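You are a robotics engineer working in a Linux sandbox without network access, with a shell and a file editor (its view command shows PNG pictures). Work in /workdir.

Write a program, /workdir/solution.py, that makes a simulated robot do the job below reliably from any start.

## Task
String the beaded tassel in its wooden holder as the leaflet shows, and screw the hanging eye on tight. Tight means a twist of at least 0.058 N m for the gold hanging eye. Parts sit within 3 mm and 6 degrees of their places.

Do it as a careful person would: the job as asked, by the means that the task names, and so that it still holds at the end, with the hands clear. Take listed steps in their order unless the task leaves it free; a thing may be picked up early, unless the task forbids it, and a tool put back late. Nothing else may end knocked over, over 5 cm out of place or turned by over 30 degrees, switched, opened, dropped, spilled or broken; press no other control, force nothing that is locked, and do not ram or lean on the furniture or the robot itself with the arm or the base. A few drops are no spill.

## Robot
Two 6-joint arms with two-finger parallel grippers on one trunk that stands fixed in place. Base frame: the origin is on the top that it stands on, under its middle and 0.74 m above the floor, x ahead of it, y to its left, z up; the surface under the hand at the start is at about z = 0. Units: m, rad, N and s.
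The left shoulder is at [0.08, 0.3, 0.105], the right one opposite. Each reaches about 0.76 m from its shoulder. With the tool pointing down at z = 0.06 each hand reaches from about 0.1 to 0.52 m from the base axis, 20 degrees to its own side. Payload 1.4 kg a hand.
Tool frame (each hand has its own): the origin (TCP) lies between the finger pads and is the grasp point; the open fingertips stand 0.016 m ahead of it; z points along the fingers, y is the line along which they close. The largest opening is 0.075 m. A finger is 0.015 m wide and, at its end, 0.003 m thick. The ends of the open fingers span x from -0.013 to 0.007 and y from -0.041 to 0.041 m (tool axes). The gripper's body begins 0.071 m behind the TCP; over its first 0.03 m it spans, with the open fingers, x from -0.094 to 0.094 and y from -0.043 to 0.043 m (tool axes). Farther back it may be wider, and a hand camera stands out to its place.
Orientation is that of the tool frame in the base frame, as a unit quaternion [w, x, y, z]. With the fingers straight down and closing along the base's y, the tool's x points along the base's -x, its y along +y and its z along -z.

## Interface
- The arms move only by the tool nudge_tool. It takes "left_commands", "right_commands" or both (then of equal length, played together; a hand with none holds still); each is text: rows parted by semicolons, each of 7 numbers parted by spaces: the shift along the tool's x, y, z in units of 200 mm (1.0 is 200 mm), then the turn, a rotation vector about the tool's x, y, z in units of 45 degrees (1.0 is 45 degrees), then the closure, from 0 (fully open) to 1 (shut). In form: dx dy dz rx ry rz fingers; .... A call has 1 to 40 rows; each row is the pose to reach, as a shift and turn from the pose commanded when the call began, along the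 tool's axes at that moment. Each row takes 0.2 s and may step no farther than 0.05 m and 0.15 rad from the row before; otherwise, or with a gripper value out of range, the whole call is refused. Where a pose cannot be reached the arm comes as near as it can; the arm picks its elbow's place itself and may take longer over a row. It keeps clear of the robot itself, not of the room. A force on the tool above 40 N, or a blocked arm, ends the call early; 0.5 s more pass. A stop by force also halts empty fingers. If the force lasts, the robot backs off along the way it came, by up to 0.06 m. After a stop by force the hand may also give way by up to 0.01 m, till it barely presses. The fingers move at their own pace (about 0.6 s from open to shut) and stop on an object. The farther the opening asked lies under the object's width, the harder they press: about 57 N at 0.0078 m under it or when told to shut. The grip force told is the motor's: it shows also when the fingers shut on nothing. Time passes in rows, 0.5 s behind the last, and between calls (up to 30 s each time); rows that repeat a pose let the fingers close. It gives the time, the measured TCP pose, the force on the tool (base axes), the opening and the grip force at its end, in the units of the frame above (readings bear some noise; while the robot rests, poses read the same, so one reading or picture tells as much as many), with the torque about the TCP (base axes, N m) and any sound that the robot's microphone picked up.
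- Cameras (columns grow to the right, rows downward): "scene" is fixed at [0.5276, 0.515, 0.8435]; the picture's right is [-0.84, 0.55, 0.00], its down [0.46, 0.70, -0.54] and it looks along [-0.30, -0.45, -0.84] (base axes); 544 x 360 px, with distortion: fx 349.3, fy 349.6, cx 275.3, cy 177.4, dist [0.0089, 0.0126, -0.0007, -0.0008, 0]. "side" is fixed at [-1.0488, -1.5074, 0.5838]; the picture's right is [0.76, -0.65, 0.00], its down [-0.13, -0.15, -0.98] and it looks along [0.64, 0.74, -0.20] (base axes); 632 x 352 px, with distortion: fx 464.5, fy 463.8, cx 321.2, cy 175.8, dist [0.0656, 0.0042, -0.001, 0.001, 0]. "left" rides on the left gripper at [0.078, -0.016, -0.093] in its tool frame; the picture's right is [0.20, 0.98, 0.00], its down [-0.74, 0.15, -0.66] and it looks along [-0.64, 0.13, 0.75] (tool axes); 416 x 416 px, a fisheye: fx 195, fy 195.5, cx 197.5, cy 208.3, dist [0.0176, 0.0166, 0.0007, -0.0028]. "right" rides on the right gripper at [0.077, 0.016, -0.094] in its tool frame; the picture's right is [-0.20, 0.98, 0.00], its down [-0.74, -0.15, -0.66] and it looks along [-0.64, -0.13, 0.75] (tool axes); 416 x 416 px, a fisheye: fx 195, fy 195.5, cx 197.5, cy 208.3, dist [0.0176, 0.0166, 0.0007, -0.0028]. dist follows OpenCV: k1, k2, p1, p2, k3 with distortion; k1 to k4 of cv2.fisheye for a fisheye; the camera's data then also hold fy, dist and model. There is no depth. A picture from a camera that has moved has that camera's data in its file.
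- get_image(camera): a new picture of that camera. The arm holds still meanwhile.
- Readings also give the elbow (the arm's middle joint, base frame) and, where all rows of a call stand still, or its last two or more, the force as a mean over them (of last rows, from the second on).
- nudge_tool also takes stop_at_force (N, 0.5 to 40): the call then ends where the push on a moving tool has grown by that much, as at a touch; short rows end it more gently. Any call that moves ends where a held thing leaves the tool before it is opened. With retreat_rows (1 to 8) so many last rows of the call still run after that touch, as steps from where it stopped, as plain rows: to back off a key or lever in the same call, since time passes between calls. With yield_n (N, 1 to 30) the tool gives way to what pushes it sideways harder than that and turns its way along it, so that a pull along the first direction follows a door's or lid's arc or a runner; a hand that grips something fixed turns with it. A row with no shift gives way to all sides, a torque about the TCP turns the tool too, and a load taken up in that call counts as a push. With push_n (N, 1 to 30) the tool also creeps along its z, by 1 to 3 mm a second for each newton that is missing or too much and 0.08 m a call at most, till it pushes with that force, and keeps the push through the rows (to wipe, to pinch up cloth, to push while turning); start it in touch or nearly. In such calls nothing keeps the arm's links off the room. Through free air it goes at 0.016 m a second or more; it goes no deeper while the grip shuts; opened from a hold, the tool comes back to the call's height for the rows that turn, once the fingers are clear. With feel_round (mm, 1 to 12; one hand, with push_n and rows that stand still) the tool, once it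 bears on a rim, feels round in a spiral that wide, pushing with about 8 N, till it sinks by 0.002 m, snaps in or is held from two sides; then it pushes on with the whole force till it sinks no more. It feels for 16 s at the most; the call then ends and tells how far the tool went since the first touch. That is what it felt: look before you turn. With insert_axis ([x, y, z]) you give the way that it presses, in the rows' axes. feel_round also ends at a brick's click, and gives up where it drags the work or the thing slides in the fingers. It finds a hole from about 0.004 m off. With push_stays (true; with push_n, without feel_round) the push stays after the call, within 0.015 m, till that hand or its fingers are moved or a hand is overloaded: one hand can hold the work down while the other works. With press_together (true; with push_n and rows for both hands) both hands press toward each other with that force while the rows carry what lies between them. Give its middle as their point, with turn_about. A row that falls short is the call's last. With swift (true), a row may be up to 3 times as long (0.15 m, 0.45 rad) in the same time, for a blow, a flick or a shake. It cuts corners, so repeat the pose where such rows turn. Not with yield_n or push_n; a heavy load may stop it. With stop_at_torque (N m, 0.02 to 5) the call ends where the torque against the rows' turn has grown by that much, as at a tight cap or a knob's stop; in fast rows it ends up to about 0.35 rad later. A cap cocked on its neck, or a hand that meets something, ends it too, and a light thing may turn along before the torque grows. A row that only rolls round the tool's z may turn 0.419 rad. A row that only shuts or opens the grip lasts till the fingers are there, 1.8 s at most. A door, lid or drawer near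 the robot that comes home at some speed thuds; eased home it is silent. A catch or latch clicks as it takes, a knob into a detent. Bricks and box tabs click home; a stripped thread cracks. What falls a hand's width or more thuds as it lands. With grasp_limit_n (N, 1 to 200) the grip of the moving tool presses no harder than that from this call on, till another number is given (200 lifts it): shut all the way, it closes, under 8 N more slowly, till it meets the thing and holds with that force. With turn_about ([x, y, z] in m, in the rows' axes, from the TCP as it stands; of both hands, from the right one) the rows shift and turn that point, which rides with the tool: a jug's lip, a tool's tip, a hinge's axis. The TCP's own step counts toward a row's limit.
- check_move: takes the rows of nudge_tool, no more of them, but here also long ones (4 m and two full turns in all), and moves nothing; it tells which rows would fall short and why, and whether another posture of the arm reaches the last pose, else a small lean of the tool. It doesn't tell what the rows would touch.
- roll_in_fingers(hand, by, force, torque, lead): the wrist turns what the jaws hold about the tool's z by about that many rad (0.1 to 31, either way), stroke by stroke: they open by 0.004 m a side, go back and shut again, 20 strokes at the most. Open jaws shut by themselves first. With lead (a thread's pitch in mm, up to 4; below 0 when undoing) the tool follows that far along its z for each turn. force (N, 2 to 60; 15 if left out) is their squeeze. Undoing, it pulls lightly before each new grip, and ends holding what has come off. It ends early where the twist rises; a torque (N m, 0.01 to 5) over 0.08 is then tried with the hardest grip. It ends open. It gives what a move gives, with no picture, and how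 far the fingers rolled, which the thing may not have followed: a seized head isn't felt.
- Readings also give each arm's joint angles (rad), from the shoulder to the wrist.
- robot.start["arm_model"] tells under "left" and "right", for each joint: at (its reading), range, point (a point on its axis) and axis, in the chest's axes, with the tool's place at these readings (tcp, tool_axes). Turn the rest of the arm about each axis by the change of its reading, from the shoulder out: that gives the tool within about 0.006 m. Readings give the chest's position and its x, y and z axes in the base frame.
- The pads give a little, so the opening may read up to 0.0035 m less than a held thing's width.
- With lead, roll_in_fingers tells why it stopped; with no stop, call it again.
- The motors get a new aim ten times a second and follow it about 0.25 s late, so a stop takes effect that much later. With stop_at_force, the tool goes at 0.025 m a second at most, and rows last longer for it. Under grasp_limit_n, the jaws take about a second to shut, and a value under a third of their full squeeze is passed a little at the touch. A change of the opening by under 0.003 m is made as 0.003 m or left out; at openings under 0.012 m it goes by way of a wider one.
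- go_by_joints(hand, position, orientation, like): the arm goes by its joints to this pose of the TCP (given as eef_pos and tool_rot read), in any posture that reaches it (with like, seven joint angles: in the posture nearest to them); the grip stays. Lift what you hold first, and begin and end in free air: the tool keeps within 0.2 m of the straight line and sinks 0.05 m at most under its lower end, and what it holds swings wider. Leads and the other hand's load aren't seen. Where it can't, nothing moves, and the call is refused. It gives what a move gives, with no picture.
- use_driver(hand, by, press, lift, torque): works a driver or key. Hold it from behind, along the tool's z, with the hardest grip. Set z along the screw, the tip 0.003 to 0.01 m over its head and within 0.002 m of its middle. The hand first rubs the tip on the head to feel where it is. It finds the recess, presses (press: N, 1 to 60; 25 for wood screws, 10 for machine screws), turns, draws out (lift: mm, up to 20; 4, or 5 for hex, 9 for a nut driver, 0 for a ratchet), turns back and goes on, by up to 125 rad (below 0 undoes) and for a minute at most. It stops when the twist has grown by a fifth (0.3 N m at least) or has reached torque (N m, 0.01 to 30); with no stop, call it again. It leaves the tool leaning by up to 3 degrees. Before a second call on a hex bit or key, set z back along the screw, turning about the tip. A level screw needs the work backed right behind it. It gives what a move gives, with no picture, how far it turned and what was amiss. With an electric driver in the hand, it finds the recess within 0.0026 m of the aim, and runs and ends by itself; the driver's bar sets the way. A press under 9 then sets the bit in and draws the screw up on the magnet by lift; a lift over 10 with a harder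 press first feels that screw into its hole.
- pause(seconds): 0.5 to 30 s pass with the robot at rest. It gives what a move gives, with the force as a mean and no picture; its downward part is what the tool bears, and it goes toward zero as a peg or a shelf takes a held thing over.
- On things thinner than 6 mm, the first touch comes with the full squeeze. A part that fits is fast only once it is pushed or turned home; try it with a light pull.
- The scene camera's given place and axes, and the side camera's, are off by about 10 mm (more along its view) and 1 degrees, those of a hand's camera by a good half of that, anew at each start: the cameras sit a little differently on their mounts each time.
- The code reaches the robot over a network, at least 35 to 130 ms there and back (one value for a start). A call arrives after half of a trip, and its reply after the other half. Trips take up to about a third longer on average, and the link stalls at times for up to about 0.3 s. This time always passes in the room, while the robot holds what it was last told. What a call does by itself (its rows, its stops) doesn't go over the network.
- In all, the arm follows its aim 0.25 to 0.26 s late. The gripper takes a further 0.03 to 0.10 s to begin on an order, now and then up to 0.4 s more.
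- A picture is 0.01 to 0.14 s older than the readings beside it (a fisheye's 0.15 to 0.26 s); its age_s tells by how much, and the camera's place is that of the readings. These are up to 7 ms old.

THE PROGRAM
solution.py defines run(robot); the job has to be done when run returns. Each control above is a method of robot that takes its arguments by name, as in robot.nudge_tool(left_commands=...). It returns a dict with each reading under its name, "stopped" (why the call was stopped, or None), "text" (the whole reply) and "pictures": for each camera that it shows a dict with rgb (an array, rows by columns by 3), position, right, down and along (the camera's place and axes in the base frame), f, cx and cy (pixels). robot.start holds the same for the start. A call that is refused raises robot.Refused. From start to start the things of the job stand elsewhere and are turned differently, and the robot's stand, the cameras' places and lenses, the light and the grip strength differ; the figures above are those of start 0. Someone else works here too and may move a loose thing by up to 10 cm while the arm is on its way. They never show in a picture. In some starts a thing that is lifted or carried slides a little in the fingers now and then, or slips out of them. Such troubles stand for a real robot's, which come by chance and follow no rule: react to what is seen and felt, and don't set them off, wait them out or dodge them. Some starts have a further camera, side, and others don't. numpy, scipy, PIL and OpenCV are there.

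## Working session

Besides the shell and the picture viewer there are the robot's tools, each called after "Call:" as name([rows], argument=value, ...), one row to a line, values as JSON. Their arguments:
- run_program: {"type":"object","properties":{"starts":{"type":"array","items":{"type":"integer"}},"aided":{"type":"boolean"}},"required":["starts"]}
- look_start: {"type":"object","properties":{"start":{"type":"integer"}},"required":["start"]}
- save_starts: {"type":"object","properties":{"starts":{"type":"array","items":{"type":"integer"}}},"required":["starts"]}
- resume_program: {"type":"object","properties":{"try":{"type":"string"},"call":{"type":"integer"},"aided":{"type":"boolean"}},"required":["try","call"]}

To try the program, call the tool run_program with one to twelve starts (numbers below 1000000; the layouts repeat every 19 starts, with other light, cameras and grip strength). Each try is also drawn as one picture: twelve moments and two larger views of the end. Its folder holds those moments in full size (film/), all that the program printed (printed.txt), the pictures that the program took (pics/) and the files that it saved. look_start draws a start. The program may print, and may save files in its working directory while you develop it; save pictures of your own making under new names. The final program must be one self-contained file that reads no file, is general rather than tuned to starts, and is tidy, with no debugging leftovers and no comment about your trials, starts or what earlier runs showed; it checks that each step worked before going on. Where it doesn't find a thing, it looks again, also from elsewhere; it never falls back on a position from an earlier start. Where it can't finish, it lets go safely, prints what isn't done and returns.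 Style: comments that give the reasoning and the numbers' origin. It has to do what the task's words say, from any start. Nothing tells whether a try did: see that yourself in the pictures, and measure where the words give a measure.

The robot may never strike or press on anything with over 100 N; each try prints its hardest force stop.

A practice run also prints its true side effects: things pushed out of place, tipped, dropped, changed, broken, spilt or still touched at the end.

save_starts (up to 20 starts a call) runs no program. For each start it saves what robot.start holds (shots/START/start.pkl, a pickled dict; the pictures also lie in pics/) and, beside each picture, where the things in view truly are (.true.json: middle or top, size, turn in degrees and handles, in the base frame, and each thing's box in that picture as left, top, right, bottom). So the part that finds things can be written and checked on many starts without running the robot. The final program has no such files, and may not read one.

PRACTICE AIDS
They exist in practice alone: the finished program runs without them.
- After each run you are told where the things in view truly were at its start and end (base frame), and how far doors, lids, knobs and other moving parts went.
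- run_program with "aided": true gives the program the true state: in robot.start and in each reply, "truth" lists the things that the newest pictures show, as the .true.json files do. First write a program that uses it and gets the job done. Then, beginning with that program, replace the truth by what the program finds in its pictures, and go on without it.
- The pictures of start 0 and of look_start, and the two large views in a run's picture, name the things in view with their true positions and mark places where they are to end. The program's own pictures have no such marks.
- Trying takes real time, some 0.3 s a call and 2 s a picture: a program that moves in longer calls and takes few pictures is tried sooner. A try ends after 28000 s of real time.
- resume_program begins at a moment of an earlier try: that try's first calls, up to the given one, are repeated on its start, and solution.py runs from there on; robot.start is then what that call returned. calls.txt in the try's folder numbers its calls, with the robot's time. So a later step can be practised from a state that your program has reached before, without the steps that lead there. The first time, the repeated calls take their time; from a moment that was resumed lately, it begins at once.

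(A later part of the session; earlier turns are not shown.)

```bash
cd /workdir/dev; sed -n 1,400p p7_job.py
```

```text
# ---------------------------------------------------------------- taking parts from the table

# Postures (degrees) that keep the whole hand above the skirt's rod. Between them, the two hand cameras see each
# place within reach twice, and every joint turns, which the calibration needs.
SURVEY = np.array([[-30, -15, 85, 80, 90, 50], [-10, -15, 85, 80, 105, -40], [20, -10, 85, 80, 105, -100],
                   [40, -20, 90, 80, 90, 0], [50, -20, 90, 80, 75, 50], [20, -5, 80, 80, 75, 100]]) * DEG
PARK = np.array([-10, -20, 85, 75, 90, 0]) * DEG
HOVER = 45 * MM
ROD_GRIP = np.array([-2, 0, 8]) * MM  # the middle of the pads
GRIP = 20  # N: ample for parts of some tens of grams
FULL_GRIP = 200  # lifts the limit, so that the fingers press with their 57 N
EYE_RISE = 1.5 * MM  # of the grip above the rod's tip: the pads have the eye's barrel, and clear the bead under it
EYE_GRIP = Pose(np.array([0.5, 0, 9]) * MM, tool_axes(0.0, 65 * DEG).T)
HOLD_HEIGHT = 12 * MM  # above the skirt's origin: between the cup's rim and the bell cap
SKIRT_GRIP = Pose(np.array([-1, 0, 8]) * MM, tool_axes(math.pi, -60 * DEG).T)  # with the camera on top
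# Tight is 0.058 N m, but the joints' friction alone can read as 0.1. So the eye counts as tight at one reading of
# FIRM, or after three strokes that read STIFF throughout.
FIRM, STIFF = 0.24, 0.13


@dataclass
class Grasp:
    cost: float
    hand: Hand
    place: np.ndarray
    heading: float
    lean: float
    askew: bool  # good only for carrying the part out of a tight spot

    def like(self, other):
        return (self.hand is other.hand and length(self.place - other.place) < 15 * MM
                and abs(wrap(self.heading - other.heading)) + abs(self.lean - other.lean) < 12 * DEG)


@dataclass
class Load:
    kind: Kind
    pose: Pose  # in the tool's axes
    rest: Pose  # how it would be put down
    askew: bool  # whether it has to be
    width: float  # the gap that it leaves between the fingers
    shape: list


def grid(*axes):
    return (values.ravel() for values in np.meshgrid(*axes))


def lookouts(hands):
    """A round of the table, first from high up, then lower and closer: (hand, postures to choose from)."""
    found = collections.deque((hand, posture[None]) for hand in hands for posture in SURVEY)
    for y, x in itertools.product(np.arange(-0.4, 0.55, 0.15), (0.2, 0.32, 0.44)):
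        hand, spot = hands[int(y < 0)], np.array([x, y, 0.1])
        axes = tool_axes(bearing(spot - hand.arm.base) + np.array([0, -40, 40]) * DEG, 25 * DEG)
        found.append((hand, hand.solve(Pose(spot, axes))))
    return found


def grasp_pose(kind, pose, heading, lean):
    """The tool's pose that has a part between the middles of the pads. The poses and headings may be arrays."""
    at, axes = pose.at, tool_axes(heading, lean)
    if kind is SKIRT:  # by its rod, clear of the head
        return Pose(at + 112 * MM * pose.axes[..., 2] - axes @ ROD_GRIP, axes)
    # The tips reach 7 mm under the part's middle, or nearly to the table. A pad's middle line runs 21 degrees
    # off the tool's z, from the middle of the tip.
    under = min(7 * MM, kind.rise(pose.lying) - 0.7 * MM)
    corner = 5.4 * MM * abs(math.sin(lean))
    back = (under - corner) / math.cos(lean - 21 * DEG) * np.array([math.sin(21 * DEG), 0, math.cos(21 * DEG)])
    return Pose(at - axes @ (np.array([0.6, 0, 16]) * MM - back), axes)


def tool_poses(load, at, axes):
    """The tool's poses that bring the load to these places and axes."""
    axes = axes @ load.axes.T
    return Pose(at - axes @ load.at, axes)


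def best_lean(rest):
    """A part that lies has to be turned up by 90 degrees, and the wrist turns best short of level. An inverted one
    is first stood on its rim: near the table the hand can just lean from 45 degrees to -45 for that."""
    return (20 if rest is UPRIGHT else -10 if rest is LYING else 45) * DEG


def opening(kind, askew=False):
    """9 mm to spare on either side; the eye's ring reaches 24 mm from its barrel's middle."""
    return 30 * MM if kind is SKIRT else 60 * MM if kind is EYE and askew else 2 * kind.radius + 18 * MM


def run_ahead(free):
    """For each heading, for how many steps clockwise from it the way is free."""
    return np.cumprod([np.roll(free, k) for k in range(13)], axis=0).sum(0) - 1


def fuse(evidence):
    """The three vectors that agree best with the evidence. What disagrees with the rest counts less and less."""
    rates = np.array([np.kron(unknowns, np.eye(3)) for unknowns, _, _ in evidence])
    values = np.array([value for _, value, _ in evidence])
    weights, trust = np.linalg.inv([spread for _, _, spread in evidence]), np.ones(len(evidence))
    for _ in range(8):
        weighted = np.swapaxes(rates, 1, 2) @ weights * trust[:, None, None]
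        solution = np.linalg.solve((weighted @ rates).sum(0), apply(weighted, values).sum(0))
        misses = values - rates @ solution
        trust = 1 / (1 + (misses * apply(weights, misses)).sum(1) / 6)
    return solution.reshape(3, 3)


class Stroke:
    """A hand's arc about the tassel's axis, clockwise from start to end. The arm's calibration changes by some mm
    along it, so the hand's own camera notes where the rod's tip seems to be at both ends and halfway."""

    def __init__(self, hand, start, end, tip, stack):
        self.hand, self.start, self.end, self.stack = hand, start, end, stack
        self.marks, self.tops, self.guesses = np.linspace(start, end, 3), np.tile(tip, (3, 1)), np.tile(tip, (3, 1))

    def pose(self, yaw, rise):
        tip = np.power.outer(yaw, [2, 1, 0]) @ np.polyfit(self.marks, self.tops, 2)
        return tool_poses(EYE_GRIP, tip + rise * UP, about(UP, yaw))

    def turn(self, here, there, rise, free=True):
        yaws = np.linspace(here, there, int(abs(there - here) / (7 * DEG)) + 2)[1:]
        self.hand.drive(self.hand.solve(self.pose(yaws, rise)), free=free)

    def sight(self, mark):
        fit = self.hand.look().fit(self.stack, Pose(self.guesses[mark]), 5 * MM, 2 * DEG)
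        say('   sight %d %.2f/%.2f' % (mark, fit.support, fit.seen), (fit.pose.at - self.tops[mark]) / MM, fit.pose.axes[:2, 2] / DEG) if fit.support < 0.7 or length(fit.pose.at - self.tops[mark]) > 2 * MM else 0  #D
        if fit.support > 0.5:
            self.tops[mark] = fit.pose.at

    def rehearse(self):
        """Come down round the eye, and go along the arc and back without touching anything."""
        self.sight(0)
        self.guesses = self.tops.copy()
        self.hand.move(self.pose(self.start, EYE_RISE))
        for mark, yaw in enumerate(self.marks):
            if mark:
                self.tops[mark:] = self.guesses[mark:] = self.tops[mark - 1]
                self.turn(self.marks[mark - 1], yaw, EYE_RISE)
            self.sight(mark)
        self.guesses = self.tops.copy()
        self.turn(self.end, self.start, EYE_RISE)


class Job:
    def __init__(self, robot):
        self.robot = robot  #D
        self.hands = left, right = Hand(robot, "left"), Hand(robot, "right")
        left.other, right.other = right, left
        self.scene = Scene(self.hands)
        self.planner = Planner(self.scene)
        self.skirt = None
        self.strung, self.eye_on, self.tight = [], False, False
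        self.tried = []  # grasps
        self.lookouts = lookouts(self.hands)

    def survey(self):
        for hand in self.hands:
            # Straight up first, as the skirt may stand close by. Higher up the wrist has to lean outward.
            start = hand.tool
            if start.at[2] < 0.2:
                hand.drive([hand.solve(Pose(start.at + rise * UP, about(-Y, 4 * (rise - 0.02)) @ start.axes))
                            for rise in np.arange(1, 8) * 0.02])
            hand.sweep([PARK])
        for hand in self.hands:
            for posture in SURVEY:
                hand.sweep([posture])
                view = hand.look()
                self.scene.find_fingertips(view)
                self.scene.note(view, 40 * MM)
            hand.sweep([PARK])
        for gate in (25, 12):
            self.scene.calibrate(4)
            self.scene.regroup(gate * MM)
        self.scene.calibrate()
        self.scene.find_leaflet()
        self.scene.holder = self.find(HOLDER)
        self.scene.bench = self.scene.holder.pose.at[:2] + BENCH

    def watch(self, hand, expected=None):
        """Take a picture and learn from it. Returns the things that it shows."""
        things = self.scene.note(hand.look(), expected=expected)
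        self.scene.calibrate()
        return things

    def make_way(self, hand):
        if length(hand.links - PARK) > 0.2:
            self.planner.travel(hand, [PARK])

    def find(self, kind):
        """A part of this kind. If the map has none for sure, the cameras go on from one lookout to the next."""
        for _ in range(len(self.lookouts)):
            if any(thing.worth > 0.4 for thing in self.scene.standing(kind)):
                break
            hand, postures = self.lookouts[0]
            self.lookouts.rotate(-1)
            self.make_way(hand.other)
            hand.grip(OPEN)
            room = self.planner.clearance(hand, postures, OPEN, other=hand.other.links)
            if self.planner.travel(hand, postures, np.where(room > ROOM, -room, np.inf)) is not None:
                self.watch(hand)
        if not self.scene.standing(kind):
            raise Setback(f"the {kind.name} is nowhere to be seen")
        return self.scene.standing(kind)[0]

    @property
    def top(self):
        """The top of the last part on the rod, above the skirt's origin."""
        return SKIRT_TOP + sum(2 * kind.height for kind in self.strung)

    def goal(self, kind):
        """Where a part's origin is when it is about to go in or on, and where it is let go."""
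        if kind is SKIRT:
            seated = np.array([*self.scene.holder.pose.at[:2], SEAT + SKIRT.height])
            return seated + 60 * MM * UP, seated
        tip = self.skirt([0, 0, ROD_TIP])
        if kind is EYE:
            return tip + 19 * MM * UP, tip
        return tip + (kind.height + 13 * MM) * UP, tip - min(30 * MM, ROD_TIP - self.top - kind.height) * UP

    def deliveries(self, hand, kind, load, gap):
        """The cost of each way to turn about the tassel's axis when bringing a load there, and the postures."""
        above, below = (hand.solve(tool_poses(load, at, about(UP, HEADINGS))) for at in self.goal(kind))
        room = np.minimum(*(self.planner.clearance(hand, links, gap, (self.planner, self.scene.holder), floor=False)
                            for links in (above, below)))
        cost = abs(above[:, 4] - math.pi / 2) + 0.5 * abs(above[:, 5]) + 4 * np.maximum(0.15 - hand.slack(above), 0)
        return np.where(room > 10 * MM, cost, np.inf), above

    def reach(self, hand, poses, gap, without=()):
        """The cost of going straight down to each of these poses at the table."""
        low, high = hand.solve(poses), hand.solve(poses.shifted(HOVER * UP))
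        room = np.minimum(*(self.planner.clearance(hand, links, gap, without, floor=False) for links in (low, high)))
        cost = (0.5 * abs(low[:, 4] - math.pi / 2) + 0.3 * abs(low[:, 5]) + 100 * np.maximum(15 * MM - room, 0)
                + 4 * np.maximum(0.2 - np.minimum(hand.slack(low), hand.slack(high)), 0))
        # The obstacles are drawn some mm too large, so a spot without room is still worth a try as the last resort.
        return np.where(room > -1 * MM, cost + 30 * (room < 4 * MM), np.inf)

    def onward(self, hand, kind, lean, rest):
        """The cost of delivering a part that was taken with this lean; 10 if that cannot be done."""
        pose = rest.shifted(kind.rise(rest.lying) * UP)
        load = grasp_pose(kind, pose, 0.0, lean).inverse() @ pose
        return min(self.deliveries(hand, kind, load, opening(kind))[0].min(), 10)

    def grasps(self, thing):
        """Ways to take a part, the best first. From a cost of 10 on, it has to be put down and taken anew."""
        found, kind, rest = [], thing.kind, resting(thing.pose)
        choices = [(HEADINGS, False)]
        if rest is LYING:
            along = bearing(thing.pose.axes[:, 2]) + np.array([0, math.pi])
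            choices = [(along, False)] + [(HEADINGS, True)] * (kind is not SKIRT)
        for hand, lean, (headings, askew) in itertools.product(self.hands, np.arange(-40, 51, 5) * DEG, choices):
            askew |= rest is INVERTED and not math.isclose(lean, best_lean(rest))
            cost = self.reach(hand, grasp_pose(kind, thing.pose, headings, lean), opening(kind, askew), [thing])
            if np.isinf(cost).all():
                continue
            cost += 20 if askew else 10 if rest is INVERTED else self.onward(hand, kind, lean, rest)
            if rest is LYING and kind not in EITHER_WAY and not askew:
                cost[1] += 10 * (cost[1] < 10)  # its top has to point away from the camera
            # Beyond -25 or 45 degrees only the pads' corners reach down to the part's middle.
            cost += abs(lean - best_lean(rest)) + 10 * (abs(lean - 10 * DEG) > 36 * DEG)
            found += [Grasp(cost[k], hand, thing.pose.at, headings[k], lean, askew)
                      for k in np.flatnonzero(np.isfinite(cost))]
        return sorted(found, key=lambda grasp: grasp.cost)

    def deepest(self, hand, goal):
        """The posture commanded for a grasp at worst: it leads the hand by 8 mm or so, here toward the robot."""
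        body = min((spot - goal.at for spot in (0 * UP, hand.arm.base, hand.other.arm.base)), key=length) * (1, 1, 0)
        return hand.solve(goal.shifted(8 * MM * unit(body)))

    def hover(self, thing):
        """Bring a hand above a part for the best grasp not yet tried, and return that grasp."""
        tries = 0
        for grasp in self.grasps(thing):
            if tries == 8 or any(map(grasp.like, self.tried)):
                continue
            self.tried.append(grasp)
            hand, low = grasp.hand, grasp_pose(thing.kind, thing.pose, grasp.heading, grasp.lean)
            self.make_way(hand.other)
            if hand.accepts(self.deepest(hand, low)):
                say(thing.kind.name, hand.name, 'cost %.2f heading %.0f lean %.0f' % (grasp.cost, grasp.heading / DEG, grasp.lean / DEG), thing.pose.at / MM, 'lying' * thing.pose.lying, 'INVERTED' * (resting(thing.pose) is INVERTED), 'askew' * grasp.askew)  #D
                hand.grip(opening(thing.kind, grasp.askew))
                if self.planner.travel(hand, [hand.solve(low.shifted(HOVER * UP))]) is not None:
                    return grasp
                tries += 1
        if tries < 8:
            self.tried = []  # all have had their turn
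        thing.gone = thing.worth < 1  # a doubtful sighting in an awkward place is likely to be something else
        raise Setback(f"there is no way to the {thing.kind.name}")

    def pick(self, kind):
        """Take a part from the table, and return the hand that has it."""
        for _ in range(8):
            thing = self.find(kind)
            grasp = self.hover(thing)
            if thing not in self.watch(grasp.hand, thing):
                say('  not seen', thing.worth)  #D
                thing.gone = True  # someone has moved it, or it is hidden from this side
                continue
            seen = thing.sightings[-1].on_table()
            agreement = seen.axes[:, 2] @ thing.pose.axes[:, 2]
            if (abs(agreement) if kind in EITHER_WAY else agreement) < 0.8:  # it needs another grasp
                say('  examined', 'lying %.0f' % (bearing(seen.axes[:, 2]) / DEG) if seen.lying else 'upright' if seen.axes[2, 2] > 0 else 'INVERTED', seen.at / MM, thing.sightings[-1].worth, tr(self.robot, kind, seen.at))  #D
                thing.pose = seen
            elif self.take(thing, seen, grasp):
                return grasp.hand
        raise Setback(f"the {kind.name} could not be taken")

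    def take(self, thing, seen, grasp):
        """Go down round a part where it was last seen, close the fingers and lift it. Returns whether they have it."""
        kind, hand, heading, gap = thing.kind, grasp.hand, grasp.heading, opening(thing.kind, grasp.askew)
        if seen.lying and not grasp.askew:
            heading += wrap(2 * (bearing(seen.axes[:, 2]) - heading)) / 2
        if kind in EITHER_WAY and not grasp.askew or not seen.lying:
            seen.axes = table_axes(heading, resting(seen))
        goal = grasp_pose(kind, seen, heading, grasp.lean)
        if (self.planner.clearance(hand, hand.solve(goal)[None], gap, [thing], floor=False)[0] < -3 * MM
                or hand.objection(np.linspace(hand.links, self.deepest(hand, goal), 5))):
            say('  crowded')  #D
            return False
        hand.move(goal.shifted(7 * MM * UP))
        hand.home_in(0 * UP, goal, 1 * MM)  # on the table the fingertips would stick
        miss = hand.move(goal, 0.003, free=False)
        if length(miss) < 7 * MM:
            hand.grip(0, FULL_GRIP if kind is SKIRT else GRIP)  # the skirt would swing about a light pinch on its rod
        thing.gone = True
        say('  seen-map', (seen.at - thing.pose.at) / MM, 'miss', miss / MM, hand.force, 'gap', hand.gap / MM)  #D
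        width = 3 * MM if kind is SKIRT else 2 * kind.radius  # the pads give by up to 3.5 mm
        if not (2 * MM < hand.gap < gap - 4 * MM if grasp.askew else abs(hand.gap - width) < min(width / 2, 3.5 * MM)):
            hand.grip(gap)
            hand.shift(HOVER * UP)
            self.scene.tumbled(kind)
            self.watch(hand)
            return False
        held = hand.tool.inverse() @ seen
        held.at[1] = 0  # the fingers push it to their middle
        inverted = resting(seen) is INVERTED
        rest = LYING if inverted and not grasp.askew else resting(seen)
        hand.load = Load(kind, held, rest, grasp.askew or inverted, hand.gap, kind.shape)
        hand.shift((60 * MM if kind is SKIRT else HOVER) * UP)
        self.check_load(hand)
        return True

    def check_load(self, hand):
        """Look how the load lies in the fingers, and follow it if it has slid down or swung about the pads."""
        view, tool, load = hand.look(), hand.tool, hand.load
        was = tool @ load.pose
        if load.kind is EYE:  # its ring may face any way
            load.shape = max(([piece.spun(spin * DEG) for piece in EYE.shape] for spin in range(0, 180, 12)),
                             key=lambda shape: view.fit(shape, was, 3 * MM, 2 * DEG).support)
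        fit = view.fit(load.shape, was, 3 * MM, 2 * DEG)
        say('   load [%d] %.2f/%.2f' % (view.n, fit.support, fit.seen), (fit.pose.at - was.at) / MM, 'gap %.1f' % ((hand.gap - load.width) / MM), tr(self.robot, load.kind, tool.at), 'expected', was.at / MM)  #D
        if load.kind is SKIRT and (fit.support < 0.7 or length(fit.pose.at - was.at) > 5 * MM):
            pads = Pose(tool(ROD_GRIP))
            slid = [pads.inverse() @ was.shifted(-slide * was.axes[:, 2]) for slide in np.arange(0, 48, 8) * MM]
            swung = [Pose(pads.at, axes) for axes in about(tool.axes[:, 1], np.arange(-18, 19, 6) * DEG)]
            poses = [swing @ slide for slide in slid for swing in swung]
            fit = max((view.fit(SKIRT.shape, guess, 3 * MM, 2 * DEG, (7, 4, 2)) for guess in poses),
                      key=lambda fit: fit.support)
            say('   slid %.2f/%.2f' % (fit.support, fit.seen), (fit.pose.at - was.at) / MM, fit.pose.axes[:2, 2] / DEG)  #D
            if fit.support > 0.6:
                load.pose = tool.inverse() @ fit.pose

    def put_down(self, hand):
        """Put the load down where, and turned so that, a hand can take it anew and deliver it."""
        kind, rest = hand.load.kind, hand.load.rest
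        gap = opening(kind, hand.load.askew)
        x, y, heading = grid(np.arange(0.2, 0.41, 0.04), np.arange(-0.3, 0.35, 0.04), HEADINGS[::2])
        at, axes = np.column_stack([x, y, np.full(len(x), kind.rise(rest.lying))]), table_axes(heading, rest)
        puts = tool_poses(hand.load.pose, at, axes)
        cost = self.reach(hand, puts, gap) + length(at - hand.tool.at)
        fine = np.isfinite(cost)
        if fine.any():
            places = Pose(at[fine], axes[fine])
            cost[fine] += np.min([self.reach(taker, grasp_pose(kind, places, heading[fine], lean), opening(kind))
                                  + self.onward(taker, kind, lean, rest) for taker in self.hands
                                  for lean in best_lean(rest) + np.array([0, 10]) * DEG], axis=0)
        self.make_way(hand.other)
        k = self.planner.travel(hand, hand.solve(puts.shifted(HOVER * UP)), cost)
        if k is None:
            raise Setback(f"there is no place to put the {kind.name} down")
        say('  relay', at[k], heading[k] / DEG, cost[k])  #D
        put = Pose(puts.at[k], puts.axes[k])
        hand.move(put.shifted(8 * MM * UP))
        hand.move(put.shifted(-1 * MM * UP), 0.003, free=False)
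        hook2(self, hand, 'down') if kind is CAP else 0  #D
        hand.grip(gap)
        thing = Thing(kind, Pose(at[k], axes[k]))
        self.scene.things.append(thing)
        hand.move(put.shifted(HOVER * UP))
        self.watch(hand, thing)
        hook2(self, hand, 'left') if kind is CAP else 0  #D

    def fetch(self, kind):
        """Bring a part above its place, by way of the table if it needs another hand or grip. Returns the hand."""
        for _ in range(4):
            hand = next((hand for hand in self.hands if hand.load), None) or self.pick(kind)
            cost, above = self.deliveries(hand, kind, hand.load.pose, hand.gap)
            self.make_way(hand.other)
            if not hand.load.askew and self.planner.travel(hand, above, cost) is not None:
                self.check_load(hand)
                return hand
            self.put_down(hand)
```

```bash
cd /workdir/dev; sed -n 400,775p p7_job.py
```

```text
            self.put_down(hand)
        raise Setback(f"no hand can bring the {kind.name} to the holder")

    # ------------------------------------------------------------ stringing

    def stack(self):
        """The strung parts and the rod above them, with the origin at the rod's tip."""
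        pieces, height = [], SKIRT_TOP - ROD_TIP
        for kind in self.strung:
            pieces += [piece.raised(height + kind.height) for piece in kind.shape]
            height += 2 * kind.height
        # The eye's barrel goes from 3 mm above the tip to 2 mm under it as it is screwed on.
        return pieces + [EYE.shape[0].raised(0.5 * MM) if self.eye_on else rod(self.top).raised(-ROD_TIP)]

    @property
    def tip(self):
        return self.skirt.shifted(ROD_TIP * UP)

    def observe(self, watcher, target):
        """Post a hand where its camera sees the target at right angles to the other's."""
        heading, lean, back = grid(HEADINGS, np.array([35, 45, 55]) * DEG, [0.09, 0.11, 0.14, 0.18])
        axes = tool_axes(heading, lean)
        links = watcher.solve(Pose(target + back[:, None] * unit(axes @ watcher.mount.at) + 0.015 * UP, axes))
        room = self.planner.clearance(watcher, links, OPEN, other=watcher.other.links)
        across = abs(np.sin(heading - bearing(target - watcher.other.tool(watcher.other.mount.at))))
        cost = 10 * back - 2 * across + 0.3 * abs(links[:, 4] - math.pi / 2) + abs(lean - 45 * DEG)
        watcher.grip(OPEN)
        self.planner.travel(watcher, links, np.where(room > 25 * MM, cost, np.inf), tries=8)

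    def compare(self, hand, shape, guess, spot):
        """From both cameras: where the load's foot lies in the tool's axes, and where a spot on something else is.

        The unknowns are those two places and the offset between the two arms' calibrations. Each piece of evidence
        tells the sum of some of them, with a covariance.
        """
        foot = -hand.load.kind.height * UP
        # The load lies midway between the pads. Along them it is where it was taken, unless it has slid a little.
        doubt = hand.tool.axes @ np.diag([2 * MM, 0.7 * MM, 2.5 * MM]) ** 2 @ hand.tool.axes.T
        evidence = [((1, 0, 0), (hand.tool @ hand.load.pose)(foot), doubt),
                    ((0, 1, 0), guess(spot), np.eye(3) * (20 * MM) ** 2),
                    ((0, 0, 1), np.zeros(3), np.eye(3) * (5 * MM) ** 2)]

        def learn(unknowns, fit, part, origin=0):
            if fit.support > 0.5:
                # Along the line of sight only the apparent size tells, which blur and shade falsify by some per cent.
                sight = fit.pose(part) - view.camera.at
                spread = fit.spread_at(part) + np.outer(sight, sight) * 0.03 ** 2 + np.eye(3) * (0.25 * MM) ** 2
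                evidence.append((unknowns, fit.pose(part) - origin, spread))
            return fit.support > 0.5

        for looker in (hand, hand.other):
            view, tool, foreign = looker.look(), hand.tool, int(looker is not hand)
            if foreign:
                own, (_, pieces) = view.blockers
                view.blockers = [own]
                fingers = view.fit(fingertips(hand.gap), tool, 3.5 * MM, 1 * DEG)
                if learn((0, 0, 1), fingers, 10 * MM * UP, tool(10 * MM * UP)):
                    tool = fingers.pose
                view.blockers.append((tool, pieces))
                say('    fingers %.2f/%.2f' % (fingers.support, fingers.seen), (tool.at - hand.tool.at) / MM, end='')  #D
            load = view.fit(hand.load.shape, tool @ hand.load.pose, 3 * MM, 2 * DEG)
            view.blockers.append((load.pose, hand.load.shape))
            fixed = view.fit(shape, guess, 5 * MM, 1.5 * DEG)
            learn((1, 0, foreign), load, foot)
            learn((0, 1, foreign), fixed, spot)
            say('    [%d] %s load %.2f/%.2f' % (view.n, looker.name[0], load.support, load.seen), tool.local(load.pose.at) / MM, 'fixed %.2f/%.2f' % (fixed.support, fixed.seen), fixed.pose(spot) / MM, 'd', (fixed.pose(spot) - load.pose(foot)) / MM)  #D
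        if not any(unknowns[1] for unknowns, _, _ in evidence[3:]):
            raise Setback(f"neither camera sees where the {hand.load.kind.name} goes")
        held, target, _ = fuse(evidence)
        say('   way', (target - held) / MM, 'slid', (hand.tool.local(held) - hand.load.pose(foot)) / MM, tr(self.robot, hand.load.kind, hand.tool.at))  #D
        return hand.tool.local(held), target

    def align(self, hand, shape, guess, spot, standoff):
        """Centre the load's foot at the standoff above a spot. Returns how high above the spot it is then."""
        height, axes = None, hand.tool.axes
        for attempt in range(8):
            held, target = self.compare(hand, shape, guess, spot)
            # Only the first pictures, from higher up, show the spot's height well.
            height = target[2] = target[2] if height is None else height
            goal = Pose(target + standoff * UP, axes)
            way = goal.at - hand.tool(held)
            if attempt and length(way[:2]) < (0.9 * MM if attempt < 4 else 1.5 * MM):
                return standoff - way[2]
            if abs(way[2]) > 3 * MM or length(way[:2]) > 3 * MM:
                hand.move(goal.shifted(-axes @ held), 0.004)
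            hand.home_in(held, goal)
        raise Setback(f"the {hand.load.kind.name} does not come to rest over its place")

    def lower(self, hand, distance, shape, guess, spot):
        """Lower the load gently. Returns where the spot is then from its foot."""
        hand.shift(-distance * UP, 0.002, free=False)
        held, target = self.compare(hand, shape, guess, spot)
        say('   inserted', hand.force, (target - hand.tool(held)) / MM)  #D
        return target - hand.tool(held)

    def start_on(self, hand, standoff, *place):
        """Centre the load and lower it 11 mm into the cup or onto the rod. Returns how far it went in; None if it
        rests on top, or went down beside it, which would put it more than its radius off."""
        way = self.lower(hand, self.align(hand, *place, standoff) + 11 * MM, *place)
        return way[2] if way[2] > 5.5 * MM and length(way[:2]) < 0.75 * hand.load.kind.radius else None

    def seat_skirt(self):
        hand = self.fetch(SKIRT)
        self.observe(hand.other, self.scene.holder.pose.at + 0.04 * UP)
        with contextlib.suppress(Dropped):  # it may have dropped into its place
            depth = self.start_on(hand, 13 * MM, HOLDER.shape, self.scene.holder.pose, (RIM - HOLDER.height) * UP)
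            if depth is None:
                raise Setback("the skirt caught on the holder's rim")
            hand.shift((depth - RIM + SEAT - 2 * MM) * UP, 0.004, free=False)
        hand.grip(opening(SKIRT))
        hand.back_off(0.05, 0.02)
        self.skirt = Pose(self.goal(SKIRT)[1])
        self.planner.add(SKIRT.balls, self.skirt)
        if not self.inspect(likely=False):
            self.skirt, self.planner.built = None, np.zeros((0, 4))
            raise Setback("the skirt does not stand in the holder")
        del self.scene.kinds[SKIRT]

    def margin(self, hand):
        """By how much more of the newest part's outline shows than of the rod inside it; [] if there is no telling."""
        stack, view = self.stack(), hand.look()
        newest = stack[-2 if self.strung and not self.eye_on else -1]
        # The rest of the tassel alone tells where to look, or the fit would slide to something like that part.
        rest = [Piece(piece.points) if piece is newest and self.strung else piece for piece in stack]
        whole = view.fit(rest + [SKIRT.shape[2].raised(-ROD_TIP)], self.tip, 5 * MM, 1.5 * DEG)
        part = view.fit([newest], whole.pose, 1.5 * MM, 0.5 * DEG, (4, 3, 2))
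        bare = view.fit([hidden_rod(newest)], whole.pose, 0.7 * MM, 0.5 * DEG, (2, 2)).support if self.strung else 0
        say('   inspect [%d] %s %s %.2f/%.2f last %.2f/%.2f bare %.2f' % (view.n, hand.name[0], (self.strung or [SKIRT])[-1].name.replace(' ', '_'), whole.support, whole.seen, part.support, part.seen, bare), (whole.pose.at - self.tip.at) / MM, whole.pose.axes[:2, 2] / DEG, tr(self.robot, (self.strung or [SKIRT])[-1], self.skirt.at))  #D
        clear = whole.support > 0.5 and part.seen > 0.3 and length(view.camera.at - self.tip.at) < 0.3
        return [part.support - bare] if clear else []

    def inspect(self, likely):
        """Whether the newest part is in its place; `likely` if it was seen to go there.
        If neither camera can tell from where it is, they move."""
        margins = self.margin(self.hands[0]) + self.margin(self.hands[1])
        for hand in self.hands:
            if not margins:
                self.observe(hand, self.tip.at)
                margins = self.margin(hand)
        return bool(margins) and np.mean(margins) > -0.2 * likely  # about 0.6 with the part and -0.6 without

    def string(self, kind):
        hand = self.fetch(kind)
        self.observe(hand.other, self.tip.at)
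        with contextlib.suppress(Dropped):  # it may have dropped into its place
            depth = self.start_on(hand, 7 * MM, self.stack(), self.tip, 0 * UP)
            # Down as far as the gripper clears the rod's tip; the bead slides the rest of the way.
            if depth is None or not hand.sink(min(60 * MM, ROD_TIP - self.top - 2 * MM) - depth):
                raise Setback(f"the {kind.name} missed the rod")
        held = hand.load is not None
        hand.grip(opening(kind))
        hand.back_off(0.04, 0.03)
        self.planner.add(kind.balls, self.skirt.shifted((self.top + kind.height) * UP))
        self.strung.append(kind)
        if not self.inspect(likely=held):
            self.strung.pop()
            raise Setback(f"the {kind.name} is not on the rod")
        if kind not in BEADS[len(self.strung):]:
            del self.scene.kinds[kind]

    # ------------------------------------------------------------ the hanging eye

    def set_eye(self):
        hand = self.fetch(EYE)
        self.observe(hand.other, self.tip.at)
        with contextlib.suppress(Dropped):  # it may have dropped into its place
            if not self.catch_thread(hand, self.align(hand, self.stack(), self.tip, 0 * UP, 8 * MM)):
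                raise Setback("the eye missed the rod's end")
        held = hand.load is not None
        hand.grip(50 * MM)
        state(self.robot, hand, 'eye set')  #D
        hand.back_off(0.04, 0.02)
        self.planner.add(EYE.balls, self.tip.shifted(2 * MM * UP))
        self.check_eye(likely=held)
        del self.scene.kinds[EYE]

    def catch_thread(self, hand, height):
        """Set the eye down on the rod's end, and try whether the thread has taken it: then the tassel comes along
        when the eye is lifted. In doubt it counts as caught, or it might drag the tassel out of the holder."""
        with contextlib.suppress(Setback):
            way = self.lower(hand, height + 7 * MM, self.stack(), self.tip, 0 * UP)
            low = hand.tool
            hand.shift(20 * MM * UP, 0.004, free=False)
            held, target = self.compare(hand, self.stack(), self.tip.shifted((hand.tool.at - low.at) / 2), 0 * UP)
            say('  pull', (hand.tool.at - low.at) / MM, 'way', way / MM, 'then', (target - hand.tool(held)) / MM)  #D
            if (way - target + hand.tool(held))[2] > 6 * MM:
                return False
            hand.move(low.shifted(-1 * MM * UP), 0.004, free=False)
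        return True

    def check_eye(self, likely):
        self.eye_on = True
        if not self.inspect(likely):
            self.eye_on = False
            raise Setback("the eye is not on the rod")

    def plan_screwing(self):
        """Who holds the skirt from which side, so that the other hand has the longest stroke; the best first."""
        plans, own = [], (self.planner, self.scene.holder)
        for holder in self.hands:
            turner = holder.other
            holds = holder.solve(tool_poses(SKIRT_GRIP, self.skirt([0, 0, HOLD_HEIGHT]), about(UP, HEADINGS)))
            arc = turner.solve(tool_poses(EYE_GRIP, self.tip.at, about(UP, HEADINGS)))
            room = self.planner.clearance(holder, holds, 60 * MM, own)
            for k in np.flatnonzero((room > 0) & (holder.slack(holds) > 0.1)):
                clear = self.planner.clearance(turner, arc, 50 * MM, own, holds[k])
                steps = run_ahead((clear > 15 * MM) & (turner.slack(arc) > 0.12))
                start = HEADINGS[steps.argmax()]
                end = start - steps.max() * 10 * DEG
                apart = min(abs(wrap(np.array([start, end]) - HEADINGS[k])).min(), 80 * DEG)
                if steps.max() > 3:
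                    cost = 0.5 * abs(holds[k, 4] - math.pi / 2) - 3 * (start - end) - apart
                    plans.append((cost, holder, HEADINGS[k], start, end))
        return [plan for _, *plan in sorted(plans, key=lambda plan: plan[0])]

    def hold_skirt(self, hand, heading):
        """Close a hand on the skirt just above the cup. Returns whether it got there."""
        def grasp(holder):
            spot = holder.at + (self.skirt.at[2] + HOLD_HEIGHT - HOLDER.height) * UP
            return tool_poses(SKIRT_GRIP, spot, about(UP, heading))

        self.make_way(hand.other)
        hand.grip(60 * MM)
        holder = self.scene.holder.pose
        if self.planner.travel(hand, [hand.solve(grasp(holder).shifted(0.02 * UP - 0.045 * level(heading)))]) is None:
            return False
        for _ in range(5):
            fit = hand.look().fit(HOLDER.shape, holder, 4 * MM, 1.5 * DEG)
            if fit.support > 0.5:
                holder = Pose(fit.pose([0, 0, 0.04]) - 0.04 * UP, holder.axes)
            way = grasp(holder).at - hand.tool.at
            say('   hold %.2f/%.2f' % (fit.support, fit.seen), way / MM, hand.force)  #D
            if length(way) > 4 * MM:
                hand.move(grasp(holder), 0.006)
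            elif length(way[:2]) > 1 * MM:
                hand.home_in(0 * UP, grasp(holder), 0.6 * MM, 0.5)
            else:
                break
        if length(way) < 6 * MM:
            hand.grip(0, 40)
        say('   gap', hand.gap / MM)  #D
        if 23 * MM < hand.gap < 35 * MM:  # the skirt is 24 to 35 mm thick here; the cap has 39 and the cup 54
            return True
        hand.grip(60 * MM)
        hand.back_off(0.045, 0.02)
        return False

    def twist(self, turner):
        """The torque about the tassel's axis that the two hands bear against each other: the mean of both readings."""
        turning, holding = (hand.torque[2] + np.cross(hand.tool.at - self.skirt.at, hand.force)[2]
                            for hand in (turner, turner.other))
        return (turning - holding) / 2

    def tighten_eye(self):
        """One hand holds the skirt, which would spin in the cup, while the other screws the eye down."""
        for holder, heading, start, end in self.plan_screwing()[:6]:
            say('  plan', holder.name, heading / DEG, start / DEG, end / DEG)  #D
            if self.hold_skirt(holder, heading):
                break
        else:
            raise Setback("no hand can hold the skirt")
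        hand = holder.other
        stroke = Stroke(hand, start, end, self.tip.at, self.stack())
        hand.grip(50 * MM)
        if self.planner.travel(hand, [hand.solve(stroke.pose(start, 45 * MM))]) is None:
            raise Setback("there is no way to the eye")
        stroke.rehearse()
        checkpoint(self)  #D
        tight = self.screw(hand, stroke)
        hand.grip(50 * MM)
        hand.shift(45 * MM * UP)
        holder.grip(60 * MM)
        holder.back_off(0.045, 0.02)
        self.check_eye(likely=tight)
        if not tight:
            raise Setback("the eye does not get tight")
        self.tight = True

    def screw(self, hand, stroke):
        """Turn the eye stroke by stroke. Returns whether it is tight."""
        force, stiff = GRIP, 0
        for _ in range(40):  # 4.5 mm of thread at a pitch of 0.7 mm take some 22 strokes of 110 degrees
            stroke.sight(0)
            hand.home_in(0 * UP, stroke.pose(stroke.start, EYE_RISE), 0.8 * MM, 0.7)
            hand.grip(0, force)
            if hand.gap < EYE.radius:
                return False
            twists = []
            marks = np.linspace(stroke.start, stroke.end, 2 if force == GRIP else 7)
            for here, there in zip(marks, marks[1:]):
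                stroke.turn(here, there, EYE_RISE - 1.5 * MM, free=False)
                twists.append(self.twist(hand))
                if twists[-1] > FIRM:
                    break
            gap = hand.gap  #D
            hand.grip(36 * MM)
            state(self.robot, hand, 'stroke %d' % _, (np.round(twists, 2), 'open %.2f' % self.twist(hand), gap, (stroke.tops[0] * 1e3).round(1)))  #D
            stiff = stiff + 1 if np.median(twists[-3:]) > STIFF else 0
            if twists[-1] > FIRM or stiff == 3:
                return True
            if twists[-1] > 0.07:  # the light grip would slip from about 0.09 N m on
                force = FULL_GRIP
            stroke.turn(there, stroke.start, EYE_RISE)
        return False

    # ------------------------------------------------------------ the whole job

    def steps(self):
        """What is left to do, in the leaflet's order: (words, the part to be fetched, the step)."""
        steps = [("finding the holder", None, self.survey)] * (self.scene.holder is None)
        steps += [("standing the skirt in the holder", SKIRT, self.seat_skirt)] * (self.skirt is None)
        steps += [(f"stringing the {kind.name}", kind, functools.partial(self.string, kind))
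                  for kind in BEADS[len(self.strung):]]
        steps += [("setting the eye on", EYE, self.set_eye)] * (not self.eye_on)
        return steps + [("tightening the eye", None, self.tighten_eye)] * (not self.tight)

    def assemble(self):
        setbacks = collections.Counter()
        while self.steps():
            (*_, step), left = self.steps()[0], len(self.steps())
            checkpoint(self) if not setbacks[left] else 0  #D
            try:
                step()
            except FAILURES as setback:
                print(f"Setback: {setback}")
                say('   at [%d]' % self.robot.n, '' if isinstance(setback, Setback) else __import__('traceback').format_exc())  #D
                setbacks[left] += 1
                self.recover(self.steps()[0][1], setbacks[left] % 3 == 0)
                if setbacks[left] == 10:
                    return

    def recover(self, kind, afresh):
        """After a setback a load goes straight up, clear of the rod; `afresh` it is put down to be taken anew.
        Empty hands open, rise and look what has become of the part."""
        loaded = [hand for hand in self.hands if hand.load]
        if kind and (afresh or not loaded):
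            self.scene.tumbled(kind)
        for hand in self.hands:
            with contextlib.suppress(*FAILURES):
                hand.rest()
                if hand.load:
                    way = self.goal(kind)[0] - hand.tool(hand.load.pose.at)
                    hand.shift(max(25 * MM, way[2] * (length(way[:2]) < 30 * MM)) * UP, free=False)
                else:
                    hand.grip(OPEN)
                    if length(hand.links - PARK) > 0.2:
                        hand.shift(25 * MM * UP)
                        self.watch(hand)
        if loaded and loaded[0].load and afresh:
            with contextlib.suppress(*FAILURES):
                self.put_down(loaded[0])

    def withdraw(self):
        """Put down what is held, and take both hands up and away."""
        for hand in self.hands:
            with contextlib.suppress(*FAILURES):
                if hand.load:
                    self.put_down(hand)
        for hand in self.hands + self.hands[:1]:  # the first may have to wait for the second to be out of its way
            with contextlib.suppress(*FAILURES):
                hand.grip(OPEN)
                self.make_way(hand)


def run(robot):
    robot = Rec(robot)  #D
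    job = Job(robot)
    job = restore(robot, '/workdir/runs/' + RESUME) if RESUME else job  #D
    hook(job)  #D
    try:
        job.assemble()
    finally:
        job.withdraw()
        robot.save()  #D
        left = "; ".join(words for words, _, _ in job.steps())
        print(f"Not done: {left}." if left else "The tassel is strung and its eye is tight.")
```

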